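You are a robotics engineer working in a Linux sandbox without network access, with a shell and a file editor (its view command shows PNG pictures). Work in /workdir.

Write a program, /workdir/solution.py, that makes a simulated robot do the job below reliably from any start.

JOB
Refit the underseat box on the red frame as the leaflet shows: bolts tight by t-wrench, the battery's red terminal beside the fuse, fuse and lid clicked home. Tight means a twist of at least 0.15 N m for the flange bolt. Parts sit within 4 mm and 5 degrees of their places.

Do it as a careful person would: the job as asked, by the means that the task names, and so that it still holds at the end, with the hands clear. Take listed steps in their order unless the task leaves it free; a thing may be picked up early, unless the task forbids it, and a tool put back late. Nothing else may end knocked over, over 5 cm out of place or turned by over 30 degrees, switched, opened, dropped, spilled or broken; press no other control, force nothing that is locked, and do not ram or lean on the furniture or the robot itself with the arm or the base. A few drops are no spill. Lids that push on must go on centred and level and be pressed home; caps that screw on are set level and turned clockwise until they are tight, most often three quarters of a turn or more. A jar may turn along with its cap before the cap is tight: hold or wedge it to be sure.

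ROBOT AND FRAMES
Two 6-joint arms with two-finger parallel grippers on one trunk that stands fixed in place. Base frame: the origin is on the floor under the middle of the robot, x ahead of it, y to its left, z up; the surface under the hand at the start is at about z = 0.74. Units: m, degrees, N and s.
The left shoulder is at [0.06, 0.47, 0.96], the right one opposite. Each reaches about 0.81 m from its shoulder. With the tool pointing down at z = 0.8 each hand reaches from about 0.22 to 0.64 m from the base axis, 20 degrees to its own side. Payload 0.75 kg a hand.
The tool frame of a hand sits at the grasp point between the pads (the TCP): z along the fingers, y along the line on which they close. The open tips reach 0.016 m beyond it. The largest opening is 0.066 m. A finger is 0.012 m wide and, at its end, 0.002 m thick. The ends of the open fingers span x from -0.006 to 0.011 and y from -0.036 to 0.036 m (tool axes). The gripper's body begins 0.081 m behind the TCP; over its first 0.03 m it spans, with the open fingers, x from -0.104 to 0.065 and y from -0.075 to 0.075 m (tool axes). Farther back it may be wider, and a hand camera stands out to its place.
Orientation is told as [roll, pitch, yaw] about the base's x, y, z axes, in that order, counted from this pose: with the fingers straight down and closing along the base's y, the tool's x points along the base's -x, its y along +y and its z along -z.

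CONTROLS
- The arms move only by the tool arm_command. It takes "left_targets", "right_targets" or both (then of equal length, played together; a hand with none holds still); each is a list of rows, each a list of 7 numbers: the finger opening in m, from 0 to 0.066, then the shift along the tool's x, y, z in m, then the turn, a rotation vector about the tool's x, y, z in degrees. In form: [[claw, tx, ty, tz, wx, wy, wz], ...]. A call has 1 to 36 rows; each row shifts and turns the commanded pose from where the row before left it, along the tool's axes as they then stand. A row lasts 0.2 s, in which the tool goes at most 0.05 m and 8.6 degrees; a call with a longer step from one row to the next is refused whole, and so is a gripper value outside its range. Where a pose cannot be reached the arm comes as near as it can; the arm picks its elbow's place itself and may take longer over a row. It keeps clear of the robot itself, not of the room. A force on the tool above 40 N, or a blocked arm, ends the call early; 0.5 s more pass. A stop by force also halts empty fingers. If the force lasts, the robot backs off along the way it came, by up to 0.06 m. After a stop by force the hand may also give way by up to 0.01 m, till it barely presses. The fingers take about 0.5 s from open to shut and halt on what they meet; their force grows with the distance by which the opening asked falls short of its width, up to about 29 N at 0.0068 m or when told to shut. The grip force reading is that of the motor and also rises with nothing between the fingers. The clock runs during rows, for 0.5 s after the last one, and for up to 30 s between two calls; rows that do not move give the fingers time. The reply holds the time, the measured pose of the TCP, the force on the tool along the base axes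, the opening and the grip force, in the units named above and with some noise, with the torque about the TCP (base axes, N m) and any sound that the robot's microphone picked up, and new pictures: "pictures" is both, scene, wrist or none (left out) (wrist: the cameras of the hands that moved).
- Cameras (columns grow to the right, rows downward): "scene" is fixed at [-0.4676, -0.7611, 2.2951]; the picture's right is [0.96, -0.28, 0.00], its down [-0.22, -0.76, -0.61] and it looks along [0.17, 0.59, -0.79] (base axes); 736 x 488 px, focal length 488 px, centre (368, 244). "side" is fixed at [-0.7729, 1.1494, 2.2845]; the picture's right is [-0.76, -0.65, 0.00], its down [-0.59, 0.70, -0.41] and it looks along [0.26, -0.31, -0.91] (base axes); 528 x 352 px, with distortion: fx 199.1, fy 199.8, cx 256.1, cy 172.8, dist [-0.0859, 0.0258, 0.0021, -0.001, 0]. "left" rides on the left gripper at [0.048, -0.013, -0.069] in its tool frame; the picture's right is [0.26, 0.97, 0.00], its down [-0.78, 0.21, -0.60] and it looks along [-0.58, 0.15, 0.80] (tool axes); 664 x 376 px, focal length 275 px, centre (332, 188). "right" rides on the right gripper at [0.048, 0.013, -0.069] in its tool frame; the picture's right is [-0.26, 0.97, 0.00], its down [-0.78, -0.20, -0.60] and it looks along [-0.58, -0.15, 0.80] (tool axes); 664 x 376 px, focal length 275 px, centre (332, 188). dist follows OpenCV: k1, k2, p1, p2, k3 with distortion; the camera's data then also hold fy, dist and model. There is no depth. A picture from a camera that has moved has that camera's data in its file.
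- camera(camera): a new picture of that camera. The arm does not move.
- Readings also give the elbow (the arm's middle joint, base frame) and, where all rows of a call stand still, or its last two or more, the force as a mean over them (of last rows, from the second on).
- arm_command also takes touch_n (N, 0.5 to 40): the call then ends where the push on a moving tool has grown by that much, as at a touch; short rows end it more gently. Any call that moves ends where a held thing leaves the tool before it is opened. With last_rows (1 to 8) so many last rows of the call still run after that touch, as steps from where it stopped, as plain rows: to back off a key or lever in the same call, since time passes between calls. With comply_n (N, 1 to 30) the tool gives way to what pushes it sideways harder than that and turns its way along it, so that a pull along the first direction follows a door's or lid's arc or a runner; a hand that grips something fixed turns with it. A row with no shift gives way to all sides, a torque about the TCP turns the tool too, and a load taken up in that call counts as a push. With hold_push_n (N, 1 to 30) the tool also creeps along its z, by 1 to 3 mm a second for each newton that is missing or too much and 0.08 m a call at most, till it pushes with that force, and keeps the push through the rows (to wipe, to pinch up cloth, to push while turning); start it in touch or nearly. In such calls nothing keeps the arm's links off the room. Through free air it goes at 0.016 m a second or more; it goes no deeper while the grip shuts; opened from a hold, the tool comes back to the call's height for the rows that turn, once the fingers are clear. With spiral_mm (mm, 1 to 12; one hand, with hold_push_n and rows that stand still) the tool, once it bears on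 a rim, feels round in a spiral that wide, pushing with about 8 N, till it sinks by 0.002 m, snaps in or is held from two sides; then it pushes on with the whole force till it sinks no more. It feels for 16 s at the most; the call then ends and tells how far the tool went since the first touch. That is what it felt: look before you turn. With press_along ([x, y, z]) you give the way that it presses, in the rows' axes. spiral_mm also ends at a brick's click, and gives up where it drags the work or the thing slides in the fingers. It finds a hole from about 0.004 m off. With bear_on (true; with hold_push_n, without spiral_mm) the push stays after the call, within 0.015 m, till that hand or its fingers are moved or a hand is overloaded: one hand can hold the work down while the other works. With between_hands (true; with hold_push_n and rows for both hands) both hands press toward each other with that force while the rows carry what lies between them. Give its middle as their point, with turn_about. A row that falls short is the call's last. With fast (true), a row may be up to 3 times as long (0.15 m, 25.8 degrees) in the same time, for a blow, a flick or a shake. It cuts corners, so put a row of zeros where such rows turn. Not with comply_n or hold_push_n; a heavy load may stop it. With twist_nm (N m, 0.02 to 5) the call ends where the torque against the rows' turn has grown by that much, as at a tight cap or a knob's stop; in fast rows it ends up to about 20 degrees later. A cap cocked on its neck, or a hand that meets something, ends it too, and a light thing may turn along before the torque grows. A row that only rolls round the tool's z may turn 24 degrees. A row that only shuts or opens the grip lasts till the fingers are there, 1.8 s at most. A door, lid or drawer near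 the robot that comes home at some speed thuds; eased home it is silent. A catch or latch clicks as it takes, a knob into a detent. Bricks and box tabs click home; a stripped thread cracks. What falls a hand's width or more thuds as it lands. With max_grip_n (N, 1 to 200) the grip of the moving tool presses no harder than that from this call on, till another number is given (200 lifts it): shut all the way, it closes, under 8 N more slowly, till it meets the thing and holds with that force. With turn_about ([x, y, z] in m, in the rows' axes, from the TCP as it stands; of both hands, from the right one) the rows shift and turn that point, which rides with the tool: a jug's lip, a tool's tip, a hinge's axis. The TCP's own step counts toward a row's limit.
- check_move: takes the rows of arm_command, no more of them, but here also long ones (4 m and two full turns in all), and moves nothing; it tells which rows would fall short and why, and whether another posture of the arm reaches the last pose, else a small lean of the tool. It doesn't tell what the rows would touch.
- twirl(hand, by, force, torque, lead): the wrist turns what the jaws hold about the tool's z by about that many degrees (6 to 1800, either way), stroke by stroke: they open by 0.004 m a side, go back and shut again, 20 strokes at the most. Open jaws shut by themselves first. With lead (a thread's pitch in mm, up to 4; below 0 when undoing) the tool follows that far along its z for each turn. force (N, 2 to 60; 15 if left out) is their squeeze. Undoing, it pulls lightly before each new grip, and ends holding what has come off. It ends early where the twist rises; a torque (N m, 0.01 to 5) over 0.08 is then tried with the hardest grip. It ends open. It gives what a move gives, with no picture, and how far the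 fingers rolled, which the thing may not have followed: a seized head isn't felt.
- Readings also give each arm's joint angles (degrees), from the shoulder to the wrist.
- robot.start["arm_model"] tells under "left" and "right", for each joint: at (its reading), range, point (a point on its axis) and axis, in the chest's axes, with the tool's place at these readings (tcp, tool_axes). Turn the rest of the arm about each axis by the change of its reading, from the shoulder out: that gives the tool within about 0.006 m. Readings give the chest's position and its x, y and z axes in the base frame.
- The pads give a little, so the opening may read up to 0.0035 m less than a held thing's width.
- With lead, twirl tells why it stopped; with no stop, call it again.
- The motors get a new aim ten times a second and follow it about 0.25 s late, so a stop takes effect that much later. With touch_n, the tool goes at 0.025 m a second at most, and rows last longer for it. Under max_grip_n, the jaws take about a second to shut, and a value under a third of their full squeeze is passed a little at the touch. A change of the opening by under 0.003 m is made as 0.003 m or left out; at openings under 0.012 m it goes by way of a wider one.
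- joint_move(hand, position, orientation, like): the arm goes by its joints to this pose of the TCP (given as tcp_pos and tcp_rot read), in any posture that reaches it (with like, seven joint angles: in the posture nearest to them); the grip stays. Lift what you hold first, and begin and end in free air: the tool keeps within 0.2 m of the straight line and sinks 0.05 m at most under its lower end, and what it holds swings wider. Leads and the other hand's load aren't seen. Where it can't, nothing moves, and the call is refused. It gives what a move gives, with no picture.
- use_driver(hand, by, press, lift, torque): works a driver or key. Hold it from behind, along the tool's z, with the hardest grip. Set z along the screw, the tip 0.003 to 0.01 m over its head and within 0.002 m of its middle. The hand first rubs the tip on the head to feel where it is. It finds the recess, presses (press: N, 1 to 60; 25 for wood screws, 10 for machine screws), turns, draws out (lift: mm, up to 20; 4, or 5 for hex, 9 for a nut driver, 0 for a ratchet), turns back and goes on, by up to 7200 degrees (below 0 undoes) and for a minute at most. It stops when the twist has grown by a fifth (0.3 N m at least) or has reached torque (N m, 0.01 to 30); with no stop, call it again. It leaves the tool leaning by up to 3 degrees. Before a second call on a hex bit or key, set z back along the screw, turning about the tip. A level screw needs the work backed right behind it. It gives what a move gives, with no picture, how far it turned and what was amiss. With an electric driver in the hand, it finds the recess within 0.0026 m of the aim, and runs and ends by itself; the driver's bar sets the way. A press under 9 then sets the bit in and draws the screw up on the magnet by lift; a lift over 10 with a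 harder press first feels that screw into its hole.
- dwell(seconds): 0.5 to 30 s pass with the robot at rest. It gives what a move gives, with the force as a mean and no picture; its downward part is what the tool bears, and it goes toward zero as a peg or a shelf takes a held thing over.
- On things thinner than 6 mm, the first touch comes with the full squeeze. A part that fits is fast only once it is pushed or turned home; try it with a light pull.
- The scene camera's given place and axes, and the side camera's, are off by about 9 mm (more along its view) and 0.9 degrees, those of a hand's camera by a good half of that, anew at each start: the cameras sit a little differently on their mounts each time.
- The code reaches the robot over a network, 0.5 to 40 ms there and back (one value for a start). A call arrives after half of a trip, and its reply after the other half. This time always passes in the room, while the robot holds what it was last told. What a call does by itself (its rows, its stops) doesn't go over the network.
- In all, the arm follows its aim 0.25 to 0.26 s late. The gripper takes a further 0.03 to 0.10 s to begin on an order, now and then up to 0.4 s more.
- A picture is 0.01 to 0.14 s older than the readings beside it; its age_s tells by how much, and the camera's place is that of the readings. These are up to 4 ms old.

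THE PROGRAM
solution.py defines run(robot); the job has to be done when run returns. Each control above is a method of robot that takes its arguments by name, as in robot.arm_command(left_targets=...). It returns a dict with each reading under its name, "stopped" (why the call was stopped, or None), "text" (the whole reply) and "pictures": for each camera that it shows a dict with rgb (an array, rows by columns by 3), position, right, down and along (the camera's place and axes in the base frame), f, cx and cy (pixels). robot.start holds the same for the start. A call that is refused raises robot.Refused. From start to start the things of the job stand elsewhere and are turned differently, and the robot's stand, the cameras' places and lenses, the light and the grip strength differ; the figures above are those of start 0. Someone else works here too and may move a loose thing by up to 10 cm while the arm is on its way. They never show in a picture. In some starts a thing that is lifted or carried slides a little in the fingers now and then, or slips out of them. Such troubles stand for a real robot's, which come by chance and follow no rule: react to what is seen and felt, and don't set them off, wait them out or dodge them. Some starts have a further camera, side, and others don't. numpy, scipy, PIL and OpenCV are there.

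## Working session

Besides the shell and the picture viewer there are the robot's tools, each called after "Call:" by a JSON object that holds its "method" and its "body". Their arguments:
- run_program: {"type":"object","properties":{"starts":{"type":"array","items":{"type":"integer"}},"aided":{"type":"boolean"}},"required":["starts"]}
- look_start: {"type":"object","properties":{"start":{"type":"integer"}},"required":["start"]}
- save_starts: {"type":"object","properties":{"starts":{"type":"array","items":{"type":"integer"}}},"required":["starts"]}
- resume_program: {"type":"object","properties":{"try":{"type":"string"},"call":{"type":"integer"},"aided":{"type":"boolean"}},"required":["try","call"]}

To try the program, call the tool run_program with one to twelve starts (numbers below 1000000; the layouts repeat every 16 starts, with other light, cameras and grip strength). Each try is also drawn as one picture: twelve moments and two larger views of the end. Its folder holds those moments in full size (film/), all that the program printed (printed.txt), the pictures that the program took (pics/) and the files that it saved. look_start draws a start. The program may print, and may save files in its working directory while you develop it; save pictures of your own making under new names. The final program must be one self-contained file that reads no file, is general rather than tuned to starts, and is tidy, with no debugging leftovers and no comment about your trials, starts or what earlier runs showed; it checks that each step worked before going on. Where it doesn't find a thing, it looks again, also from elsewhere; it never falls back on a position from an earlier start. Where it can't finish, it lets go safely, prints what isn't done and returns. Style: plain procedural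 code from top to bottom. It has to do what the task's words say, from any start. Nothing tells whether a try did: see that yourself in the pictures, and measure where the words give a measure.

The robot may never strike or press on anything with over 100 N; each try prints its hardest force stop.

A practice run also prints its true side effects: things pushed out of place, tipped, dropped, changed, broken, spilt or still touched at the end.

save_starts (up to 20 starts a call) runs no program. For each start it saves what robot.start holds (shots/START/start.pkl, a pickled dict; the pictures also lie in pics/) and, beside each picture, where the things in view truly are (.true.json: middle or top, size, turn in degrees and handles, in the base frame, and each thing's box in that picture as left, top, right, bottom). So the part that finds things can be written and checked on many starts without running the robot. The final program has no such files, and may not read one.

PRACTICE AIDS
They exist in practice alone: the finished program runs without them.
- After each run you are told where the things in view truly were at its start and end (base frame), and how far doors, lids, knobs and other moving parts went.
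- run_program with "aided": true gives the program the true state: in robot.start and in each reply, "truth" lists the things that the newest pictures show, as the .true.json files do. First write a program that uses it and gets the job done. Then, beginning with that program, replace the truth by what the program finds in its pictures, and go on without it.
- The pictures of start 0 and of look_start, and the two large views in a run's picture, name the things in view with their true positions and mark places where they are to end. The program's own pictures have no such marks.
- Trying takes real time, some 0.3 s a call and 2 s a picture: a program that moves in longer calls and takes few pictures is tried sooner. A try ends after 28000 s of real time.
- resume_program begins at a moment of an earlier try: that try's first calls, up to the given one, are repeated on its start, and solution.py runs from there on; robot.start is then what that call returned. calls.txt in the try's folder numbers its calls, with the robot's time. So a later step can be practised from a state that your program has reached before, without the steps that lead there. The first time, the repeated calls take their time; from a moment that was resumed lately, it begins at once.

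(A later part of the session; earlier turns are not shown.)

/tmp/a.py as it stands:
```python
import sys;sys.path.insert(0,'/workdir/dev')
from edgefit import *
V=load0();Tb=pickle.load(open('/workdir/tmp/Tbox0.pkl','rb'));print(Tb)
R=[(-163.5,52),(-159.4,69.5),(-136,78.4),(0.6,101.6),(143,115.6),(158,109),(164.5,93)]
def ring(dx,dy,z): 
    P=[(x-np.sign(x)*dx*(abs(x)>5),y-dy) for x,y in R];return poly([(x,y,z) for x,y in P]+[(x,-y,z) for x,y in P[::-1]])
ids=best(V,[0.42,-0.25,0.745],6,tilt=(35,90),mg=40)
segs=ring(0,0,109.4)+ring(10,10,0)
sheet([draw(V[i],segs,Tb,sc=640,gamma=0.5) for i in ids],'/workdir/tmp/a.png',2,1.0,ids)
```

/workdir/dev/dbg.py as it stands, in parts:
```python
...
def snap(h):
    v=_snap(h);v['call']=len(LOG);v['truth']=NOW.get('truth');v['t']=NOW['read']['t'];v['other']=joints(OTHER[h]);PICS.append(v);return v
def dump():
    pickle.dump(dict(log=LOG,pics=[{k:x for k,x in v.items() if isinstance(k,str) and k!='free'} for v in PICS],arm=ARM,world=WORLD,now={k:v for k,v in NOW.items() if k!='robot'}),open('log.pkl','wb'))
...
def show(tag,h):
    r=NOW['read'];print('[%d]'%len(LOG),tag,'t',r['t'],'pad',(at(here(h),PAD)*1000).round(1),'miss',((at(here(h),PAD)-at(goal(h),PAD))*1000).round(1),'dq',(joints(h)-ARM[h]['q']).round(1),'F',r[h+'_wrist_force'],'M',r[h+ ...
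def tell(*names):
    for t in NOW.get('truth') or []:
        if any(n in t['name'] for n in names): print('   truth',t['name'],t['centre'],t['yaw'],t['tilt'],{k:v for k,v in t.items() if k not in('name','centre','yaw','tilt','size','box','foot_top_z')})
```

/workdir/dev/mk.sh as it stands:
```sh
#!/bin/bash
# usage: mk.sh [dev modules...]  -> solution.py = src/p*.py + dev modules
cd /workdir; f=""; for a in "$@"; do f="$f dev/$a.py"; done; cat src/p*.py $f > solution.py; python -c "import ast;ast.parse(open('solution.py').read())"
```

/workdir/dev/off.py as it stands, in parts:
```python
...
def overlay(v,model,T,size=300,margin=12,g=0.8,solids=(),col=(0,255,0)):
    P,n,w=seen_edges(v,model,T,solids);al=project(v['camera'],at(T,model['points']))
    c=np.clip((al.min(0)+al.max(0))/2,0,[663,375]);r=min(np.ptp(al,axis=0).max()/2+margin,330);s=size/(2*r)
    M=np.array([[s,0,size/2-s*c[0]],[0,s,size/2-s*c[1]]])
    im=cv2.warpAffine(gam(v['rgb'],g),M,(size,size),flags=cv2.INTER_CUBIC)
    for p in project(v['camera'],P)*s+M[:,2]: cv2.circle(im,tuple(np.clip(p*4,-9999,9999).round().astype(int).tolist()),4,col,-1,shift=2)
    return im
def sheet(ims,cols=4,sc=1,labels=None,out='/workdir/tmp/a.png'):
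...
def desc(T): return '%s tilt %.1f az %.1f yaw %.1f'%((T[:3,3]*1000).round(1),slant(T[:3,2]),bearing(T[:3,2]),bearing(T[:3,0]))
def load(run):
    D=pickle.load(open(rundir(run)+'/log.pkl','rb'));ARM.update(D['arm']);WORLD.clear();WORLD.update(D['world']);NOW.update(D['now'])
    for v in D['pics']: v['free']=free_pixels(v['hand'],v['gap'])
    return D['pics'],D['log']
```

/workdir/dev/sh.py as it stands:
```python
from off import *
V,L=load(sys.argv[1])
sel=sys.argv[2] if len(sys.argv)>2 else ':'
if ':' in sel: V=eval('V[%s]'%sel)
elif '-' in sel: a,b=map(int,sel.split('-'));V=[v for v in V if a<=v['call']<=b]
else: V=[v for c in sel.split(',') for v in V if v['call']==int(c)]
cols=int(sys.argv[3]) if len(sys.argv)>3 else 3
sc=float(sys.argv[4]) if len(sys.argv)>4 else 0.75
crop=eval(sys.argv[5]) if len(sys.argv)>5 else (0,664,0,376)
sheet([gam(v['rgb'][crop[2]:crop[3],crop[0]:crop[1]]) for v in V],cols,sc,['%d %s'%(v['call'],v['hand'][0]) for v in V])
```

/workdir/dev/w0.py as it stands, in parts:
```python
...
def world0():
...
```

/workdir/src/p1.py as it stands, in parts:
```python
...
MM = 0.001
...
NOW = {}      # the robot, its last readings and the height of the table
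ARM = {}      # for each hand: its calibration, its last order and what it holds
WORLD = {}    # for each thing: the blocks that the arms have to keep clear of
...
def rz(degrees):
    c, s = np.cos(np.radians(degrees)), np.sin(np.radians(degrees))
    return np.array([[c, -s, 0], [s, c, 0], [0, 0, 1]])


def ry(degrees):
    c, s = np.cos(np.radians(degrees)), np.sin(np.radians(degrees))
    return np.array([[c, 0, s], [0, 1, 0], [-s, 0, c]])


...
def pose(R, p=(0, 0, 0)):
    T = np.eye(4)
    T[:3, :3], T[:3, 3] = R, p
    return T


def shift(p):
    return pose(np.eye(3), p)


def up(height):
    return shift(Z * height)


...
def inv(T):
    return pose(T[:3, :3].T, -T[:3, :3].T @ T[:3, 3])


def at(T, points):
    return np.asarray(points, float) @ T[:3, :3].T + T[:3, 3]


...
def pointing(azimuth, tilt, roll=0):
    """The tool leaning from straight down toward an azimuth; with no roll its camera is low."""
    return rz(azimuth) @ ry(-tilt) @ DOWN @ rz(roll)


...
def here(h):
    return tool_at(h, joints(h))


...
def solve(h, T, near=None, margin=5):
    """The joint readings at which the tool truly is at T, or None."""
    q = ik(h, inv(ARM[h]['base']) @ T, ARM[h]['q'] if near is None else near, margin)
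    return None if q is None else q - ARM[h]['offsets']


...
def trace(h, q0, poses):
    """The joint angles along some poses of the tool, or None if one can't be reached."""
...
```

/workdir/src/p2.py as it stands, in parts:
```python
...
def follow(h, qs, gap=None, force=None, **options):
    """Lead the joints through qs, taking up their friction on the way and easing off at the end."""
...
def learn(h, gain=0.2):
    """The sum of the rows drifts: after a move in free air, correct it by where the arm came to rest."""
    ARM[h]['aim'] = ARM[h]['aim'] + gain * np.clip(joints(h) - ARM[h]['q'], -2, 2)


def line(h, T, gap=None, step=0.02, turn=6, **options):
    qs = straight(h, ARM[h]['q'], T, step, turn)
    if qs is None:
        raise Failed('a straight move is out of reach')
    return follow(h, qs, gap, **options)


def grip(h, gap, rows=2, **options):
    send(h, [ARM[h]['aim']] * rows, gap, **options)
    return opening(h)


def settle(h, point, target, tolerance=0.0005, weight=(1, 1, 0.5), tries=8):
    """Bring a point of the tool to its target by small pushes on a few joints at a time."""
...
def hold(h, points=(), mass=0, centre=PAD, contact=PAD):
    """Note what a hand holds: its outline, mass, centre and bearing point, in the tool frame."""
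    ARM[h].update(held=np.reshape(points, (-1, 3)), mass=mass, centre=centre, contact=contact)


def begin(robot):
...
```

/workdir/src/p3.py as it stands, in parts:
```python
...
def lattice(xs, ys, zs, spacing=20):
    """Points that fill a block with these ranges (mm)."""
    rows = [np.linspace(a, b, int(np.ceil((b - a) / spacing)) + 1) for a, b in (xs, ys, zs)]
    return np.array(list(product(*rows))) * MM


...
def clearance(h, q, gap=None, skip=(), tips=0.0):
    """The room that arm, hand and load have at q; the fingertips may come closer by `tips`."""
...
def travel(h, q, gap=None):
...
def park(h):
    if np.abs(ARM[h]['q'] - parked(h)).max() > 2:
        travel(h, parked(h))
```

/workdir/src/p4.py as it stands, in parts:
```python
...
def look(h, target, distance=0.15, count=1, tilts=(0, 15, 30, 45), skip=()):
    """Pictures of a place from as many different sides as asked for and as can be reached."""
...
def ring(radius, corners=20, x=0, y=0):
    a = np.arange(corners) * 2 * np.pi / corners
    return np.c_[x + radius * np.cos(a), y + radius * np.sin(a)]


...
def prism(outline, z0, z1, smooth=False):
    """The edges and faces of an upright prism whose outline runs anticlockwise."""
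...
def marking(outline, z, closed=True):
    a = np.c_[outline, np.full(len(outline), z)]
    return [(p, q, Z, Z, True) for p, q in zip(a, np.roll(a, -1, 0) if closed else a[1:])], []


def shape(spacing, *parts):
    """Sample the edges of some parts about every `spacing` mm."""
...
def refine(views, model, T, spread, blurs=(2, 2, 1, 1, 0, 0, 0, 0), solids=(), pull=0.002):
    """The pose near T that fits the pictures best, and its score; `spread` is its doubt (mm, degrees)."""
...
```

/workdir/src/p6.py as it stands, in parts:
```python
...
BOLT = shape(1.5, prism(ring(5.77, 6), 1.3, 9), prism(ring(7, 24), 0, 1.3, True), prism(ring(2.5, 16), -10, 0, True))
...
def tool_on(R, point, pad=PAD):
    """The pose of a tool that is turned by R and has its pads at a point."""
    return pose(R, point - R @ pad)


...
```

```bash
cd /workdir; grep -v "0.809\]" runs/021_start0/printed.txt | cut -c1-170 | head -70
```

```text
[2] start t 139.0 pad [445.8 228.6 873.7] miss [0.5 0.  0.3] dq [ 0.  -0.  -0.1  0.  -0.  -0.1] F [0.4, 0.5, -1.4] M [-0.23, -0.09, -0.06] gap 0.0126 29.2
   tip [ 1.  -1.2 -0.3]
        [0.445, 0.232, 0.869] 98.0 0 [0.859, 0.878]
0.01984976639166079
[5] turn t 142.0 pad [445.1 228.5 873.3] miss [-0.3 -1.7  3.3] dq [-0.2 -0.4  0.  -0.2  0.1 -0.2] F [-4.7, -0.8, 1.6] M [-0.01, 0.03, 0.07] gap 0.0126 28.7
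   tip [-0.3 -1.8 -0.7]
        [0.445, 0.232, 0.869] 40.0 0 [0.859, 0.878]
[9] open t 144.3 pad [445.2 228.5 873.3] miss [ 0.1 -0.   0. ] dq [ 0.   0.  -0.  -0.  -0.   0.1] F [-0.9, 1.0, -1.2] M [-0.06, 0.06, 0.02] gap 0.0227 0.1
   tip [-0.1 -1.8 -0.7]
        [0.445, 0.232, 0.869] 40.0 0 [0.859, 0.878]
0.021956599827495534
[15] back t 150.9 pad [445.5 229.7 874. ] miss [0. 0. 0.] dq [0. 0. 0. 0. 0. 0.] F [2.2, 1.2, -3.0] M [-0.14, -0.13, -0.16] gap 0.0227 0.0
   tip [ 0.7 -0.   0. ]
        [0.445, 0.232, 0.869] 40.0 0 [0.859, 0.878]
[18] shut t 152.1 pad [445.1 229.1 873.9] miss [-0.4 -0.6 -0.1] dq [-0.1  0.  -0.   0.1  0.  -0.1] F [2.7, -2.0, -0.2] M [0.18, 0.05, 0.09] gap 0.0126 29.2
   tip [ 0.2 -0.7 -0.1]
        [0.445, 0.232, 0.869] 40.0 0 [0.859, 0.878]
0.02084976639166068
[21] turn t 155.3 pad [445.4 229.7 873.7] miss [ 0.  -0.5  2.8] dq [-0.1 -0.4  0.1  0.  -0.  -0.2] F [-3.8, -0.8, 1.8] M [-0.04, 0.06, 0.05] gap 0.0126 28.8
   tip [ 0.  -0.5 -0.2]
        [0.445, 0.232, 0.868] -19.0 0 [0.859, 0.878]
[25] open t 158.1 pad [445.3 229.8 873.6] miss [-0.1  0.1 -0.1] dq [ 0.  0.  0.  0.  0. -0.] F [-2.2, -0.2, -0.3] M [-0.03, -0.06, 0.14] gap 0.0227 0.1
   tip [-0.1 -0.4 -0.3]
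        [0.445, 0.232, 0.868] -19.0 0 [0.859, 0.878]
0.021956599827495534
[31] back t 164.7 pad [445.5 230.1 874.1] miss [0. 0. 0.] dq [0. 0. 0. 0. 0. 0.] F [1.6, -1.4, 0.4] M [0.2, 0.14, 0.16] gap 0.0227 0.1
   tip [0.7 0.4 0.1]
        [0.445, 0.232, 0.868] -19.0 0 [0.859, 0.878]
[34] shut t 165.9 pad [444.9 229.4 874.3] miss [-0.6 -0.7  0.2] dq [-0.1 -0.   0.   0.2 -0.  -0.2] F [0.4, -1.5, 0.4] M [0.07, 0.05, 0.17] gap 0.0126 28.7
   tip [ 0.  -0.4  0.3]
        [0.445, 0.232, 0.868] -19.0 0 [0.859, 0.878]
0.02084976639166068
[37] turn t 169.1 pad [445.7 229.8 873.7] miss [ 0.3 -0.4  2.7] dq [ 0.  -0.2 -0.1 -0.1  0.3 -0.3] F [1.7, -1.1, 1.6] M [0.07, 0.02, 0.0] gap 0.0126 29.1
   tip [ 0.2 -0.5 -0.3]
        [0.445, 0.232, 0.868] -77.0 0 [0.859, 0.877]
[41] open t 171.4 pad [445.6 229.8 873.7] miss [-0.1 -0.  -0. ] dq [ 0.  -0.   0.1 -0.  -0.   0.1] F [3.1, -0.5, -1.7] M [-0.1, 0.09, -0.02] gap 0.0227 0.0
   tip [ 0.2 -0.5 -0.3]
        [0.445, 0.232, 0.868] -77.0 0 [0.859, 0.877]
0.021956599827495534
[44] back t 174.6 pad [444.6 229.8 873.3] miss [0. 0. 0.] dq [0. 0. 0. 0. 0. 0.] F [4.6, -1.2, -2.8] M [-0.13, -0.06, -0.16] gap 0.0227 0.0
   tip [-0.3  0.1 -0.7]
        [0.445, 0.232, 0.868] -77.0 0 [0.859, 0.877]
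[47] shut t 175.8 pad [444.4 229.8 873.2] miss [-0.2 -0.  -0.1] dq [ 0.  -0.  -0.   0.3 -0.1 -0.2] F [5.0, -2.4, -0.2] M [-0.33, -0.2, -0.03] gap 0.0126 29.0
   tip [-0.6  0.1 -0.8]
        [0.445, 0.232, 0.868] -77.0 0 [0.859, 0.877]
0.02084976639166068
[50] turn t 179.0 pad [446.  230.4 872.8] miss [0.6 0.2 1.8] dq [ 0.  -0.4  0.2 -0.1 -0.2 -0.2] F [1.0, -1.6, 0.5] M [-0.03, 0.02, 0.1] gap 0.0126 29.4
   tip [ 0.6  0.2 -1.2]
        [0.445, 0.232, 0.868] -137.0 0 [0.859, 0.877]
[54] open t 181.8 pad [445.9 230.5 872.7] miss [-0.1  0.1 -0.1] dq [-0.  -0.   0.   0.1 -0.1 -0.1] F [-1.6, 0.0, -0.1] M [-0.03, -0.07, 0.11] gap 0.0227 0.1
   tip [ 0.5  0.4 -1.3]
        [0.445, 0.232, 0.868] -137.0 0 [0.859, 0.877]
0.021956599827495534
[58] back t 186.2 pad [445.4 230.  874.4] miss [0. 0. 0.] dq [0. 0. 0. 0. 0. 0.] F [2.1, -1.2, -2.8] M [-0.07, -0.01, 0.05] gap 0.0227 0.0
   tip [0.5 0.2 0.4]
        [0.445, 0.232, 0.868] -137.0 0 [0.859, 0.877]
[61] shut t 187.4 pad [444.8 229.6 874.2] miss [-0.6 -0.4 -0.2] dq [-0.1 -0.   0.   0.   0.  -0.1] F [2.7, -1.2, 0.4] M [-0.27, -0.14, -0.06] gap 0.0126 29.4
   tip [-0.1 -0.2  0.2]
        [0.445, 0.232, 0.868] -137.0 0 [0.859, 0.877]
0.02084976639166068
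[64] turn t 190.6 pad [445.7 230.3 873.6] miss [0.3 0.1 2.6] dq [ 0.1 -0.4  0.3 -0.4  0.   0.1] F [2.5, -1.2, 0.3] M [-0.24, 0.15, -0.18] gap 0.0126 28.8
   tip [ 0.3 -0.  -0.4]
        [0.445, 0.232, 0.868] 165.0 0 [0.859, 0.877]
[68] open t 193.4 pad [445.7 230.3 873.6] miss [-0.  0. -0.] dq [-0.  -0.  -0.   0.1 -0.1 -0.1] F [-1.2, 0.0, -0.3] M [0.0, -0.08, 0.12] gap 0.0227 0.1
   tip [ 0.3  0.  -0.4]
        [0.445, 0.232, 0.868] 165.0 0 [0.859, 0.877]
0.021956599827495534
[74] back t 200.0 pad [444.  229.9 873.5] miss [0. 0. 0.] dq [0. 0. 0. 0. 0. 0.] F [2.7, -0.5, -4.1] M [-0.11, -0.11, -0.12] gap 0.0227 0.0
   tip [-0.9  0.2 -0.5]
        [0.445, 0.232, 0.868] 165.0 0 [0.859, 0.877]
```

```bash
cd /workdir
tail -3 runs/021_start0/calls.txt; cat > dev/e12.py <<'E'
WRENCH=shape(4,prism(ring(4.5,16),28,160,True),prism(ring(8.5,24),0,28,True))
def run(robot):
    begin(robot);world0()
    try:
        h='left'
        hole=np.array([0.4455,0.2295,0.868])
        V=look(h,hole,0.12,2,skip=('frame',))
        fits=[refine(V,BOLT,pose(rz(a),hole),[1,1,1,0.3,0.3,10]) for a in(0,20,40)]
        for T,s in fits: print(desc(T),s)
        park('right')
        W=np.array([0.396,0.537,0.748]);pad=np.array([0.0027,0,0.004])
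        del WORLD['wrench']
        best=[]
        for az in range(-90,100,15):
            T=tool_on(pointing(az,90),W+0.098*Z,pad);q=solve(h,T);q2=solve(h,T@up(-0.05))
            if q is not None and q2 is not None: print(az,q.round(),q2.round(),clearance(h,q,0.04))
        T=tool_on(pointing(60,90),W+0.098*Z,pad)
        world0();travel(h,solve(h,T@up(-0.06)),0.04);snap(h);del WORLD['wrench']
        line(h,T,step=0.01);learn(h);settle(h,pad,at(T,pad));snap(h)
        print(grip(h,0));show('shut',h);snap(h);tell('wrench')
        G=inv(here(h))@shift(W)
        hold(h,at(G,np.r_[lattice((0,0),(0,0),(0,160)),lattice((-90,90),(0,0),(160,160))]),0.19,at(G,[0,0,0.12]),at(G,[0,0,0]))
        line(h,up(0.07)@T,step=0.008);show('up',h);snap(h);tell('wrench')
        T=pose(pointing(-60,90),[0.40,0.12,1.13]);travel(h,solve(h,T));show('mid',h);snap(h);tell('wrench')
        print('G',G.tolist())
        c=at(here(h)@G,[0,0,0]);print(c)
        for tl in((130,140),(90,),(90,)):
            for v in look('right',c,0.13,1,tilts=tl): print(desc(v['camera']));tell('wrench')
    finally: dump()
E
dev/mk.sh dbg c1 w0 e12
```

```text
225 234.6 s arm_command
226 234.6 s camera
227 234.7 s camera
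```

Call:
{"method": "resume_program", "body": {"try": "021_start0", "call": 225, "aided": true}}

```text
start 0: the program ran to its end; ended at 286 s after 28 calls; force stops 0; side effects: tub wrench is still touched; picture: runs/022_start0/film.png
truly, at the start (base frame, m): underseat box middle [0.55, -0.319, 0.795], turned -29.0 degrees; slim battery middle [0.544, 0.352, 0.787], turned -114.0 degrees; flange bolt middle [0.442, 0.474, 0.747], turned -140.0 degrees; flange bolt middle [0.388, 0.484, 0.755], turned -108.0 degrees; flange bolt middle [0.429, 0.415, 0.747], turned 37.0 degrees; fuse block middle [0.307, 0.223, 0.748], turned -166.0 degrees; battery lid middle [0.597, 0.506, 0.749], turned 169.0 degrees; short t-wrench middle [0.395, 0.54, 0.83], turned 0.0 degrees; leaflet middle [0.794, 0.387, 0.873], turned -88.0 degrees
truly, at the end (base frame, m): underseat box middle [0.496, 0.05, 0.809], turned -90.0 degrees; slim battery middle [0.544, 0.352, 0.787], turned -114.0 degrees; flange bolt middle [0.388, 0.484, 0.755], turned -108.0 degrees; fuse block middle [0.307, 0.223, 0.748], turned -166.0 degrees; battery lid middle [0.597, 0.506, 0.749], turned 169.0 degrees; short t-wrench middle [0.403, 0.118, 1.112], turned -124.0 degrees
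[445.2 229.3 867.5] tilt 0.0 az 60.4 yaw 6.4 0.27535640139682793
[445.4 229.3 867.6] tilt 0.1 az 101.8 yaw 13.8 0.2831152558291506
[445.  229.  866.7] tilt 0.1 az -140.8 yaw 28.6 0.21929941455129057
-90 [ 39.  51.  96. -55. 110. 154.] [ 44.  55.  87. -52. 116. 151.] 0.028144444444444194
-75 [ 43.  47. 108. -63. 102. 158.] [ 49.  49. 101. -58. 107. 156.] 0.028144444444444194
-60 [ 46.  44. 119. -74.  95. 164.] [ 54.  45. 115. -66.  99. 163.] 0.026320508075688753
-45 [ 48.  41. 131.  94. -90.  -7.] [ 57.  42. 129. 103. -91.  -8.] 0.028144444444444305
-30 [ 46.  41. 141.  78. -90.   2.] [ 59.  41. 142.  90. -90.   4.] 0.02632050807568853
-15 [ 40.  42. 150.  57. -96.  10.] [ 55.  44. 154.  72. -95.  17.] 0.028144444444444527
30 [-12.  44. 153. 138. 103. 169.] [-27.  47. 158. 121. 104. 159.] 0.026320508075689086
45 [-22.  41. 146. -66. -92.  -5.] [-36.  42. 148. -80. -91.  -9.] 0.023410642224904687
60 [-25.  41. 136. -84. -89.   4.] [-36.  41. 136. -95. -90.   4.] 0.022199999999999775
75 [ -25.   42.  125.   82.   93. -167.] [ -33.   43.  122.   73.   95. -165.] 0.022199999999999886
90 [ -22.   45.  114.   70.   99. -160.] [ -29.   47.  108.   64.  103. -157.] 0.022199999999999998
0.008
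[17] shut t 266.1 pad [400.  543.6 845.8] miss [ 0.1 -0.1 -0. ] dq [-0. -0. -0. -0.  0.  0.] F [0.7, -0.4, 0.5] M [0.07, -0.09, 0.07] gap 0.008 28.7
   truth short t-wrench [0.394, 0.54, 0.83] 0.0 0 {}
[19] up t 268.9 pad [402.2 542.6 917.5] miss [ 2.2 -1.3  1.5] dq [-0.   0.1 -0.2  0.5 -0.4 -0.2] F [3.1, -1.6, -3.1] M [-0.23, 0.19, -0.03] gap 0.008 29.0
   truth short t-wrench [0.396, 0.539, 0.902] -4.0 1 {}
[21] mid t 275.1 pad [ 406.5  109.  1125.1] miss [ 0.5 -0.6 -2.2] dq [-0.1  0.3  0.1 -0.7 -0.2  0.5] F [-1.5, 1.4, -3.2] M [0.11, 0.02, 0.07] gap 0.008 28.7
   truth short t-wrench [0.403, 0.118, 1.11] -124.0 1 {}
G [[0.0029793520434218267, -0.008611353520709885, -0.9999584831641474, 0.10056172716049683], [-0.8668435512740107, 0.49853282618999967, -0.006875959981917788, 0.0008297433387137731], [0.4985713400066862, 0.8668280485780053, -0.0059793914727461, 0.004859043463745216], [0.0, 0.0, 0.0, 1.0]]
[0.403 0.115 1.027]
[401.8  17.8 941.3] tilt 38.4 az 87.5 yaw -169.0
   truth short t-wrench [0.403, 0.118, 1.111] -124.0 1 {}
[ 404.   -46.4 1025.3] tilt 81.2 az 97.4 yaw -178.7
   truth short t-wrench [0.403, 0.118, 1.112] -124.0 1 {}
[ 401.6  -47.7 1024. ] tilt 81.7 az 97.8 yaw -177.9
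   truth short t-wrench [0.403, 0.118, 1.112] -124.0 1 {}
```

```bash
cd /workdir/dev; python sh.py 22 : 3 0.75; cp ../tmp/a.png ../tmp/b.png;  python sh.py 22 2,4,6,24,26 3 4 280,400,80,180;
```

```text
(no output)
```

View /workdir/tmp/b.png

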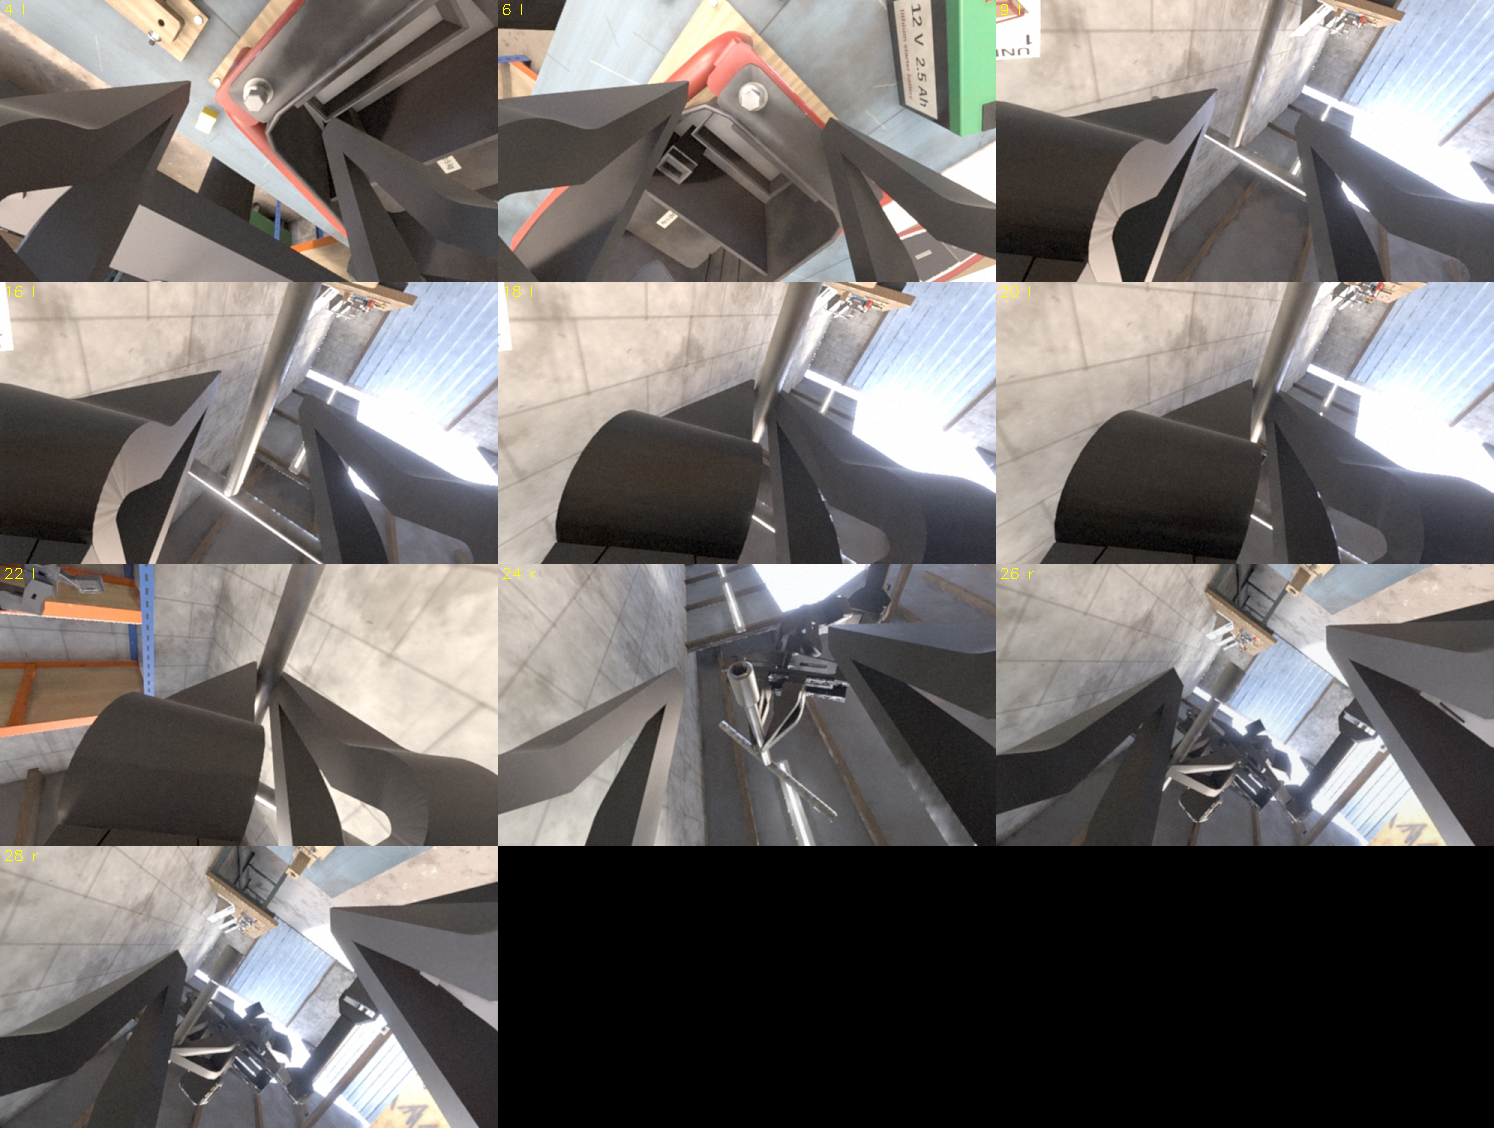

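View /workdir/tmp/a.png

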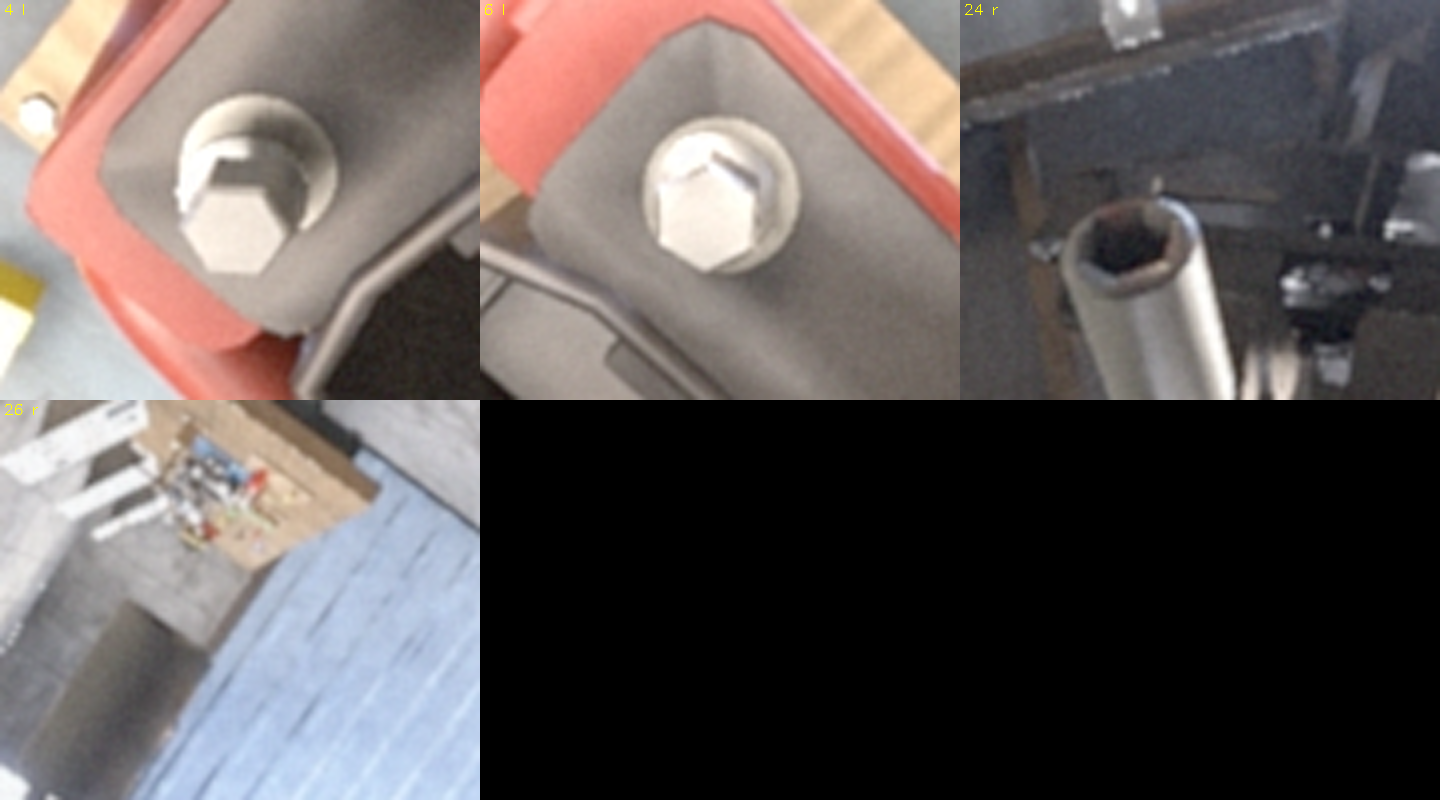

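```bash
cd /workdir; tail -9 runs/022_start0/calls.txt; cd dev; export OMP_NUM_THREADS=1 OPENBLAS_NUM_THREADS=1; python - <<'E'
from off import *
V,L=load(22)
def turned(part,T):
    edges,solids=part;R=T[:3,:3];p=T[:3,3]/MM
    return [(R@a+p,R@b+p,R@n,R@m,c) for a,b,n,m,c in edges],[np.c_[f[:,:3]@R.T,f[:,3]+f[:,:3]@R.T@T[:3,3]] for f in solids]
W=shape(3,prism(ring(4.5,16),30,160,True),prism(ring(8.3,24),0,30,True),turned(prism(ring(4.5,16),-90,90,True),pose(ry(90),[0,0,0.16])))
U=V[-3:]
T,s=refine(U,W,pose(rz(-124),[0.403,0.115,1.027]),[2,2,2,1,1,3]);print(desc(T),s)
NOW['read']=L[20][2];print(desc(here('left')@np.array([[0.0029793520434218267, -0.008611353520709885, -0.9999584831641474, 0.10056172716049683], [-0.8668435512740107, 0.49853282618999967, -0.006875959981917788, 0.0008297433387137731], [0.4985713400066862, 0.8668280485780053, -0.0059793914727461, 0.004859043463745216], [0.0, 0.0, 0.0, 1.0]])))
print((inv(here('left'))@T).round(5).tolist())
S=shape(2,prism(ring(8.3,24),0,30,True),marking(ring(6.2,6),0))
S['face1'][-24:]*=-1
sheet([overlay(v,W,T,500) for v in U]+[overlay(v,S,T,500) for v in U],3)
E
```

```text
245 268.9 s camera
246 275.1 s arm_command
247 275.1 s camera
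248 281.7 s arm_command
249 281.7 s camera
250 285.2 s arm_command
251 285.2 s camera
252 286.4 s arm_command
253 286.4 s camera
[ 404.1  116.2 1028.4] tilt 0.8 az 105.0 yaw -125.9 0.340884369421981
[ 403.2  115.3 1027.2] tilt 0.4 az 134.8 yaw -120.0
[[-0.0037, -0.01272, -0.99991, 0.0993], [-0.91386, 0.40602, -0.00179, 0.00198], [0.40601, 0.91377, -0.01313, 0.00457], [0.0, 0.0, 0.0, 1.0]]
```

View /workdir/tmp/a.png

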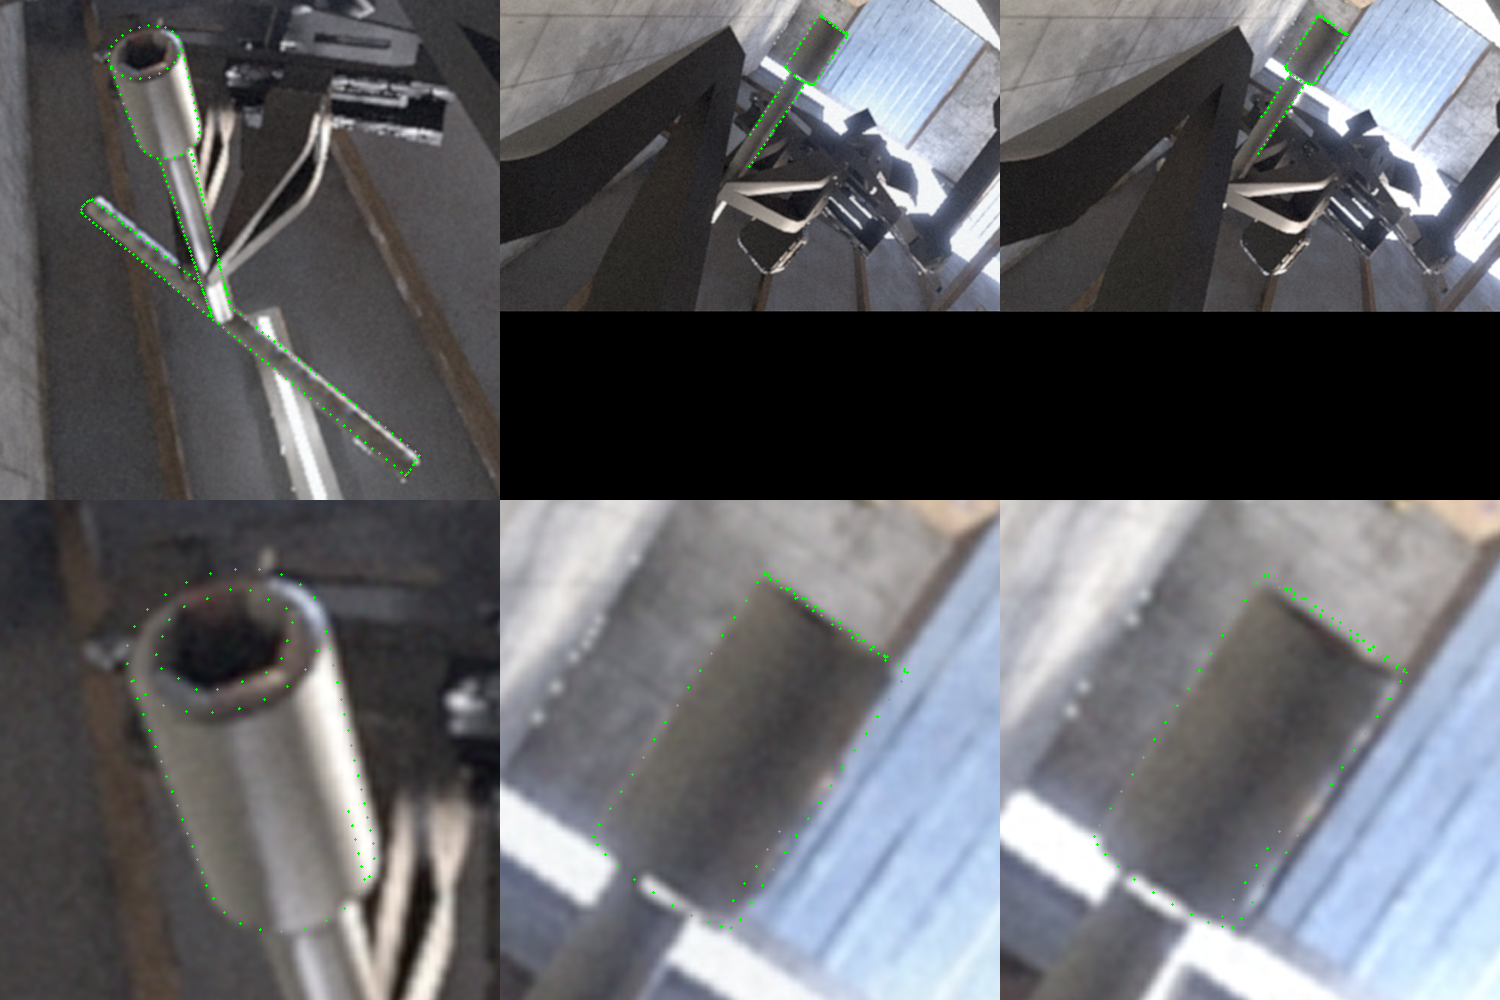

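```bash
cd /workdir; cat > dev/e13.py <<'E'
def run(robot):
    begin(robot);world0()
    try:
        h='left';ARM[h]['gap']=0;del WORLD['wrench']
        G=np.array([[-0.0037, -0.01272, -0.99991, 0.1003], [-0.91386, 0.40602, -0.00179, 0.001], [0.40601, 0.91377, -0.01313, 0.0047], [0.0, 0.0, 0.0, 1.0]]);tip=G[:3,3]
        held=at(G,np.r_[lattice((0,0),(0,0),(0,160)),lattice((-90,90),(0,0),(160,160))])
        hold(h,held,0.19,at(G,[0,0,0.12]),tip)
        top=np.array([0.4453,0.2293,0.8766])
        def st(tag):
            show(tag,h);print('   tip',((at(here(h),tip)-top)*1000).round(1));snap(h);snap('right')
            for t in NOW['truth']:
                if 'bolt' in t['name'] and t['centre'][2]>0.8 or 'wrench' in t['name']: print('       ',t['name'],t['centre'],t['yaw'],t['tilt'],t['foot_top_z'])
        def swing(a0,a1,dz,**k):
            qs=trace(h,ARM[h]['q'],[tool_on(pointing(a,90),top+Z*dz,tip) for a in np.linspace(a0,a1,int(abs(a1-a0)/6)+2)[1:]])
            follow(h,qs,**k)
        park('right')
        T=tool_on(pointing(10,90),top,tip)
        travel(h,solve(h,up(0.03)@T));print(ARM[h]['q'])
        look('right',top+0.01*Z,0.17,1,tilts=(60,70),skip=('frame',))
        line(h,up(0.003)@T,step=0.008);learn(h);settle(h,tip,top+0.003*Z,0.0004);st('hover')
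        line(h,up(-0.004)@T,step=0.003);st('touch')
        for a in range(10,-80,-15):
            swing(a,a-15,-0.008);st('a %d'%(a-15))
    finally: dump()
E
dev/mk.sh dbg c1 w0 e13
```

```text
(no output)
```

Call:
{"method": "resume_program", "body": {"try": "022_start0", "call": 246, "aided": true}}

```text
start 0: the program ran to its end; ended at 308 s after 37 calls; force stops 0; side effects: tub wrench is still touched; picture: runs/023_start0/film.png
truly, at the start (base frame, m): underseat box middle [0.55, -0.319, 0.795], turned -29.0 degrees; slim battery middle [0.544, 0.352, 0.787], turned -114.0 degrees; flange bolt middle [0.442, 0.474, 0.747], turned -140.0 degrees; flange bolt middle [0.388, 0.484, 0.755], turned -108.0 degrees; flange bolt middle [0.429, 0.415, 0.747], turned 37.0 degrees; fuse block middle [0.307, 0.223, 0.748], turned -166.0 degrees; battery lid middle [0.597, 0.506, 0.749], turned 169.0 degrees; short t-wrench middle [0.395, 0.54, 0.83], turned 0.0 degrees; leaflet middle [0.794, 0.387, 0.873], turned -88.0 degrees
truly, at the end (base frame, m): underseat box middle [0.496, 0.05, 0.809], turned -90.0 degrees; slim battery middle [0.544, 0.352, 0.787], turned -114.0 degrees; flange bolt middle [0.388, 0.484, 0.755], turned -108.0 degrees; flange bolt middle [0.445, 0.232, 0.867], turned -74.0 degrees; flange bolt middle [0.363, 0.324, 0.755], turned 79.0 degrees; fuse block middle [0.307, 0.223, 0.748], turned -166.0 degrees; battery lid middle [0.597, 0.506, 0.749], turned 169.0 degrees; short t-wrench middle [0.445, 0.235, 0.952], turned -139.0 degrees; leaflet middle [0.794, 0.387, 0.873], turned -88.0 degrees
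9.382]
[14] hover t 296.8 pad [451.5 224.2 978.9] miss [0. 0. 0.] dq [0. 0. 0. 0. 0. 0.] F [-0.2, -0.8, -3.9] M [-0.02, -0.2, 0.29] gap 0.008 28.7
   tip [ 0.5 -0.8  4.7]
        flange bolt [0.445, 0.232, 0.867] 12.0 0 [0.858, 0.877]
        short t-wrench [0.444, 0.227, 0.963] -57.0 3 [0.878, 1.048]
[17] touch t 298.6 pad [453.2 228.7 974.6] miss [ 0.5 -0.9  4.4] dq [ 0.  -0.1 -0.1  0.7 -0.6  0.2] F [0.5, 0.7, -0.8] M [0.06, -0.15, -0.02] gap 0.008 28.6
   tip [ 2.  -0.3  0.3]
        flange bolt [0.445, 0.232, 0.867] 12.0 0 [0.858, 0.877]
        short t-wrench [0.446, 0.231, 0.959] -55.0 1 [0.876, 1.042]
[20] a -5 t 300.2 pad [453.3 227.6 970. ] miss [ 0.8 -0.   3.8] dq [ 0.1 -0.1 -0.2  0.3 -0.5  0.1] F [2.8, -4.5, -2.2] M [0.02, -0.03, 0.14] gap 0.0066 29.2
   tip [ 2.1 -0.1 -4.3]
        flange bolt [0.445, 0.232, 0.867] 0.0 0 [0.858, 0.877]
        short t-wrench [0.444, 0.231, 0.955] -66.0 1 [0.872, 1.037]
[23] a -20 t 301.8 pad [452.8 225.4 968.4] miss [ 1.  -0.5  2.2] dq [-0.1  0.1 -0.3 -0.1 -0.5  0.3] F [2.0, -2.5, -4.4] M [-0.05, -0.17, 0.17] gap 0.0066 28.6
   tip [ 2.  -0.6 -5.9]
        flange bolt [0.445, 0.232, 0.867] -15.0 0 [0.858, 0.877]
        short t-wrench [0.444, 0.232, 0.953] -81.0 1 [0.87, 1.036]
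[26] a -35 t 303.4 pad [452.2 224.3 968.2] miss [ 1.4 -0.   2. ] dq [-0.   0.1 -0.2 -0.3 -0.3 -0.2] F [1.8, -1.6, 0.6] M [0.11, 0.24, 0.09] gap 0.0066 29.0
   tip [ 1.8 -1.  -6.1]
        flange bolt [0.445, 0.232, 0.867] -29.0 0 [0.858, 0.877]
        short t-wrench [0.444, 0.232, 0.953] -95.0 1 [0.87, 1.036]
[29] a -50 t 305.0 pad [449.1 224.2 968.1] miss [-0.2  1.1  1.9] dq [-0.2 -0.1  0.3 -1.  -0.6  0.5] F [-3.5, 0.1, -1.5] M [-0.03, -0.05, 0.09] gap 0.0066 28.7
   tip [ 0.4  0.2 -6.2]
        flange bolt [0.445, 0.232, 0.867] -45.0 0 [0.858, 0.877]
        short t-wrench [0.443, 0.234, 0.953] -109.0 2 [0.869, 1.036]
[32] a -65 t 306.6 pad [448.5 223.4 967.3] miss [1.1 1.2 1.1] dq [ 0.   0.2  0.2 -1.  -0.6  0.1] F [-0.9, -0.4, -3.2] M [-0.28, -0.11, -0.02] gap 0.0063 29.2
   tip [ 0.6 -0.4 -7. ]
        flange bolt [0.445, 0.232, 0.867] -60.0 0 [0.858, 0.877]
        short t-wrench [0.444, 0.235, 0.952] -124.0 2 [0.867, 1.036]
[35] a -80 t 308.2 pad [446.3 222.5 966.8] miss [0.8 0.5 0.6] dq [ 0.   0.1  0.3 -0.8 -0.2  0.1] F [-4.9, 0.5, -1.0] M [0.25, 0.01, 0.26] gap 0.0063 29.4
   tip [ 0.2 -0.4 -7.5]
        flange bolt [0.445, 0.232, 0.867] -74.0 0 [0.858, 0.876]
        short t-wrench [0.445, 0.235, 0.952] -139.0 2 [0.868, 1.036]
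```

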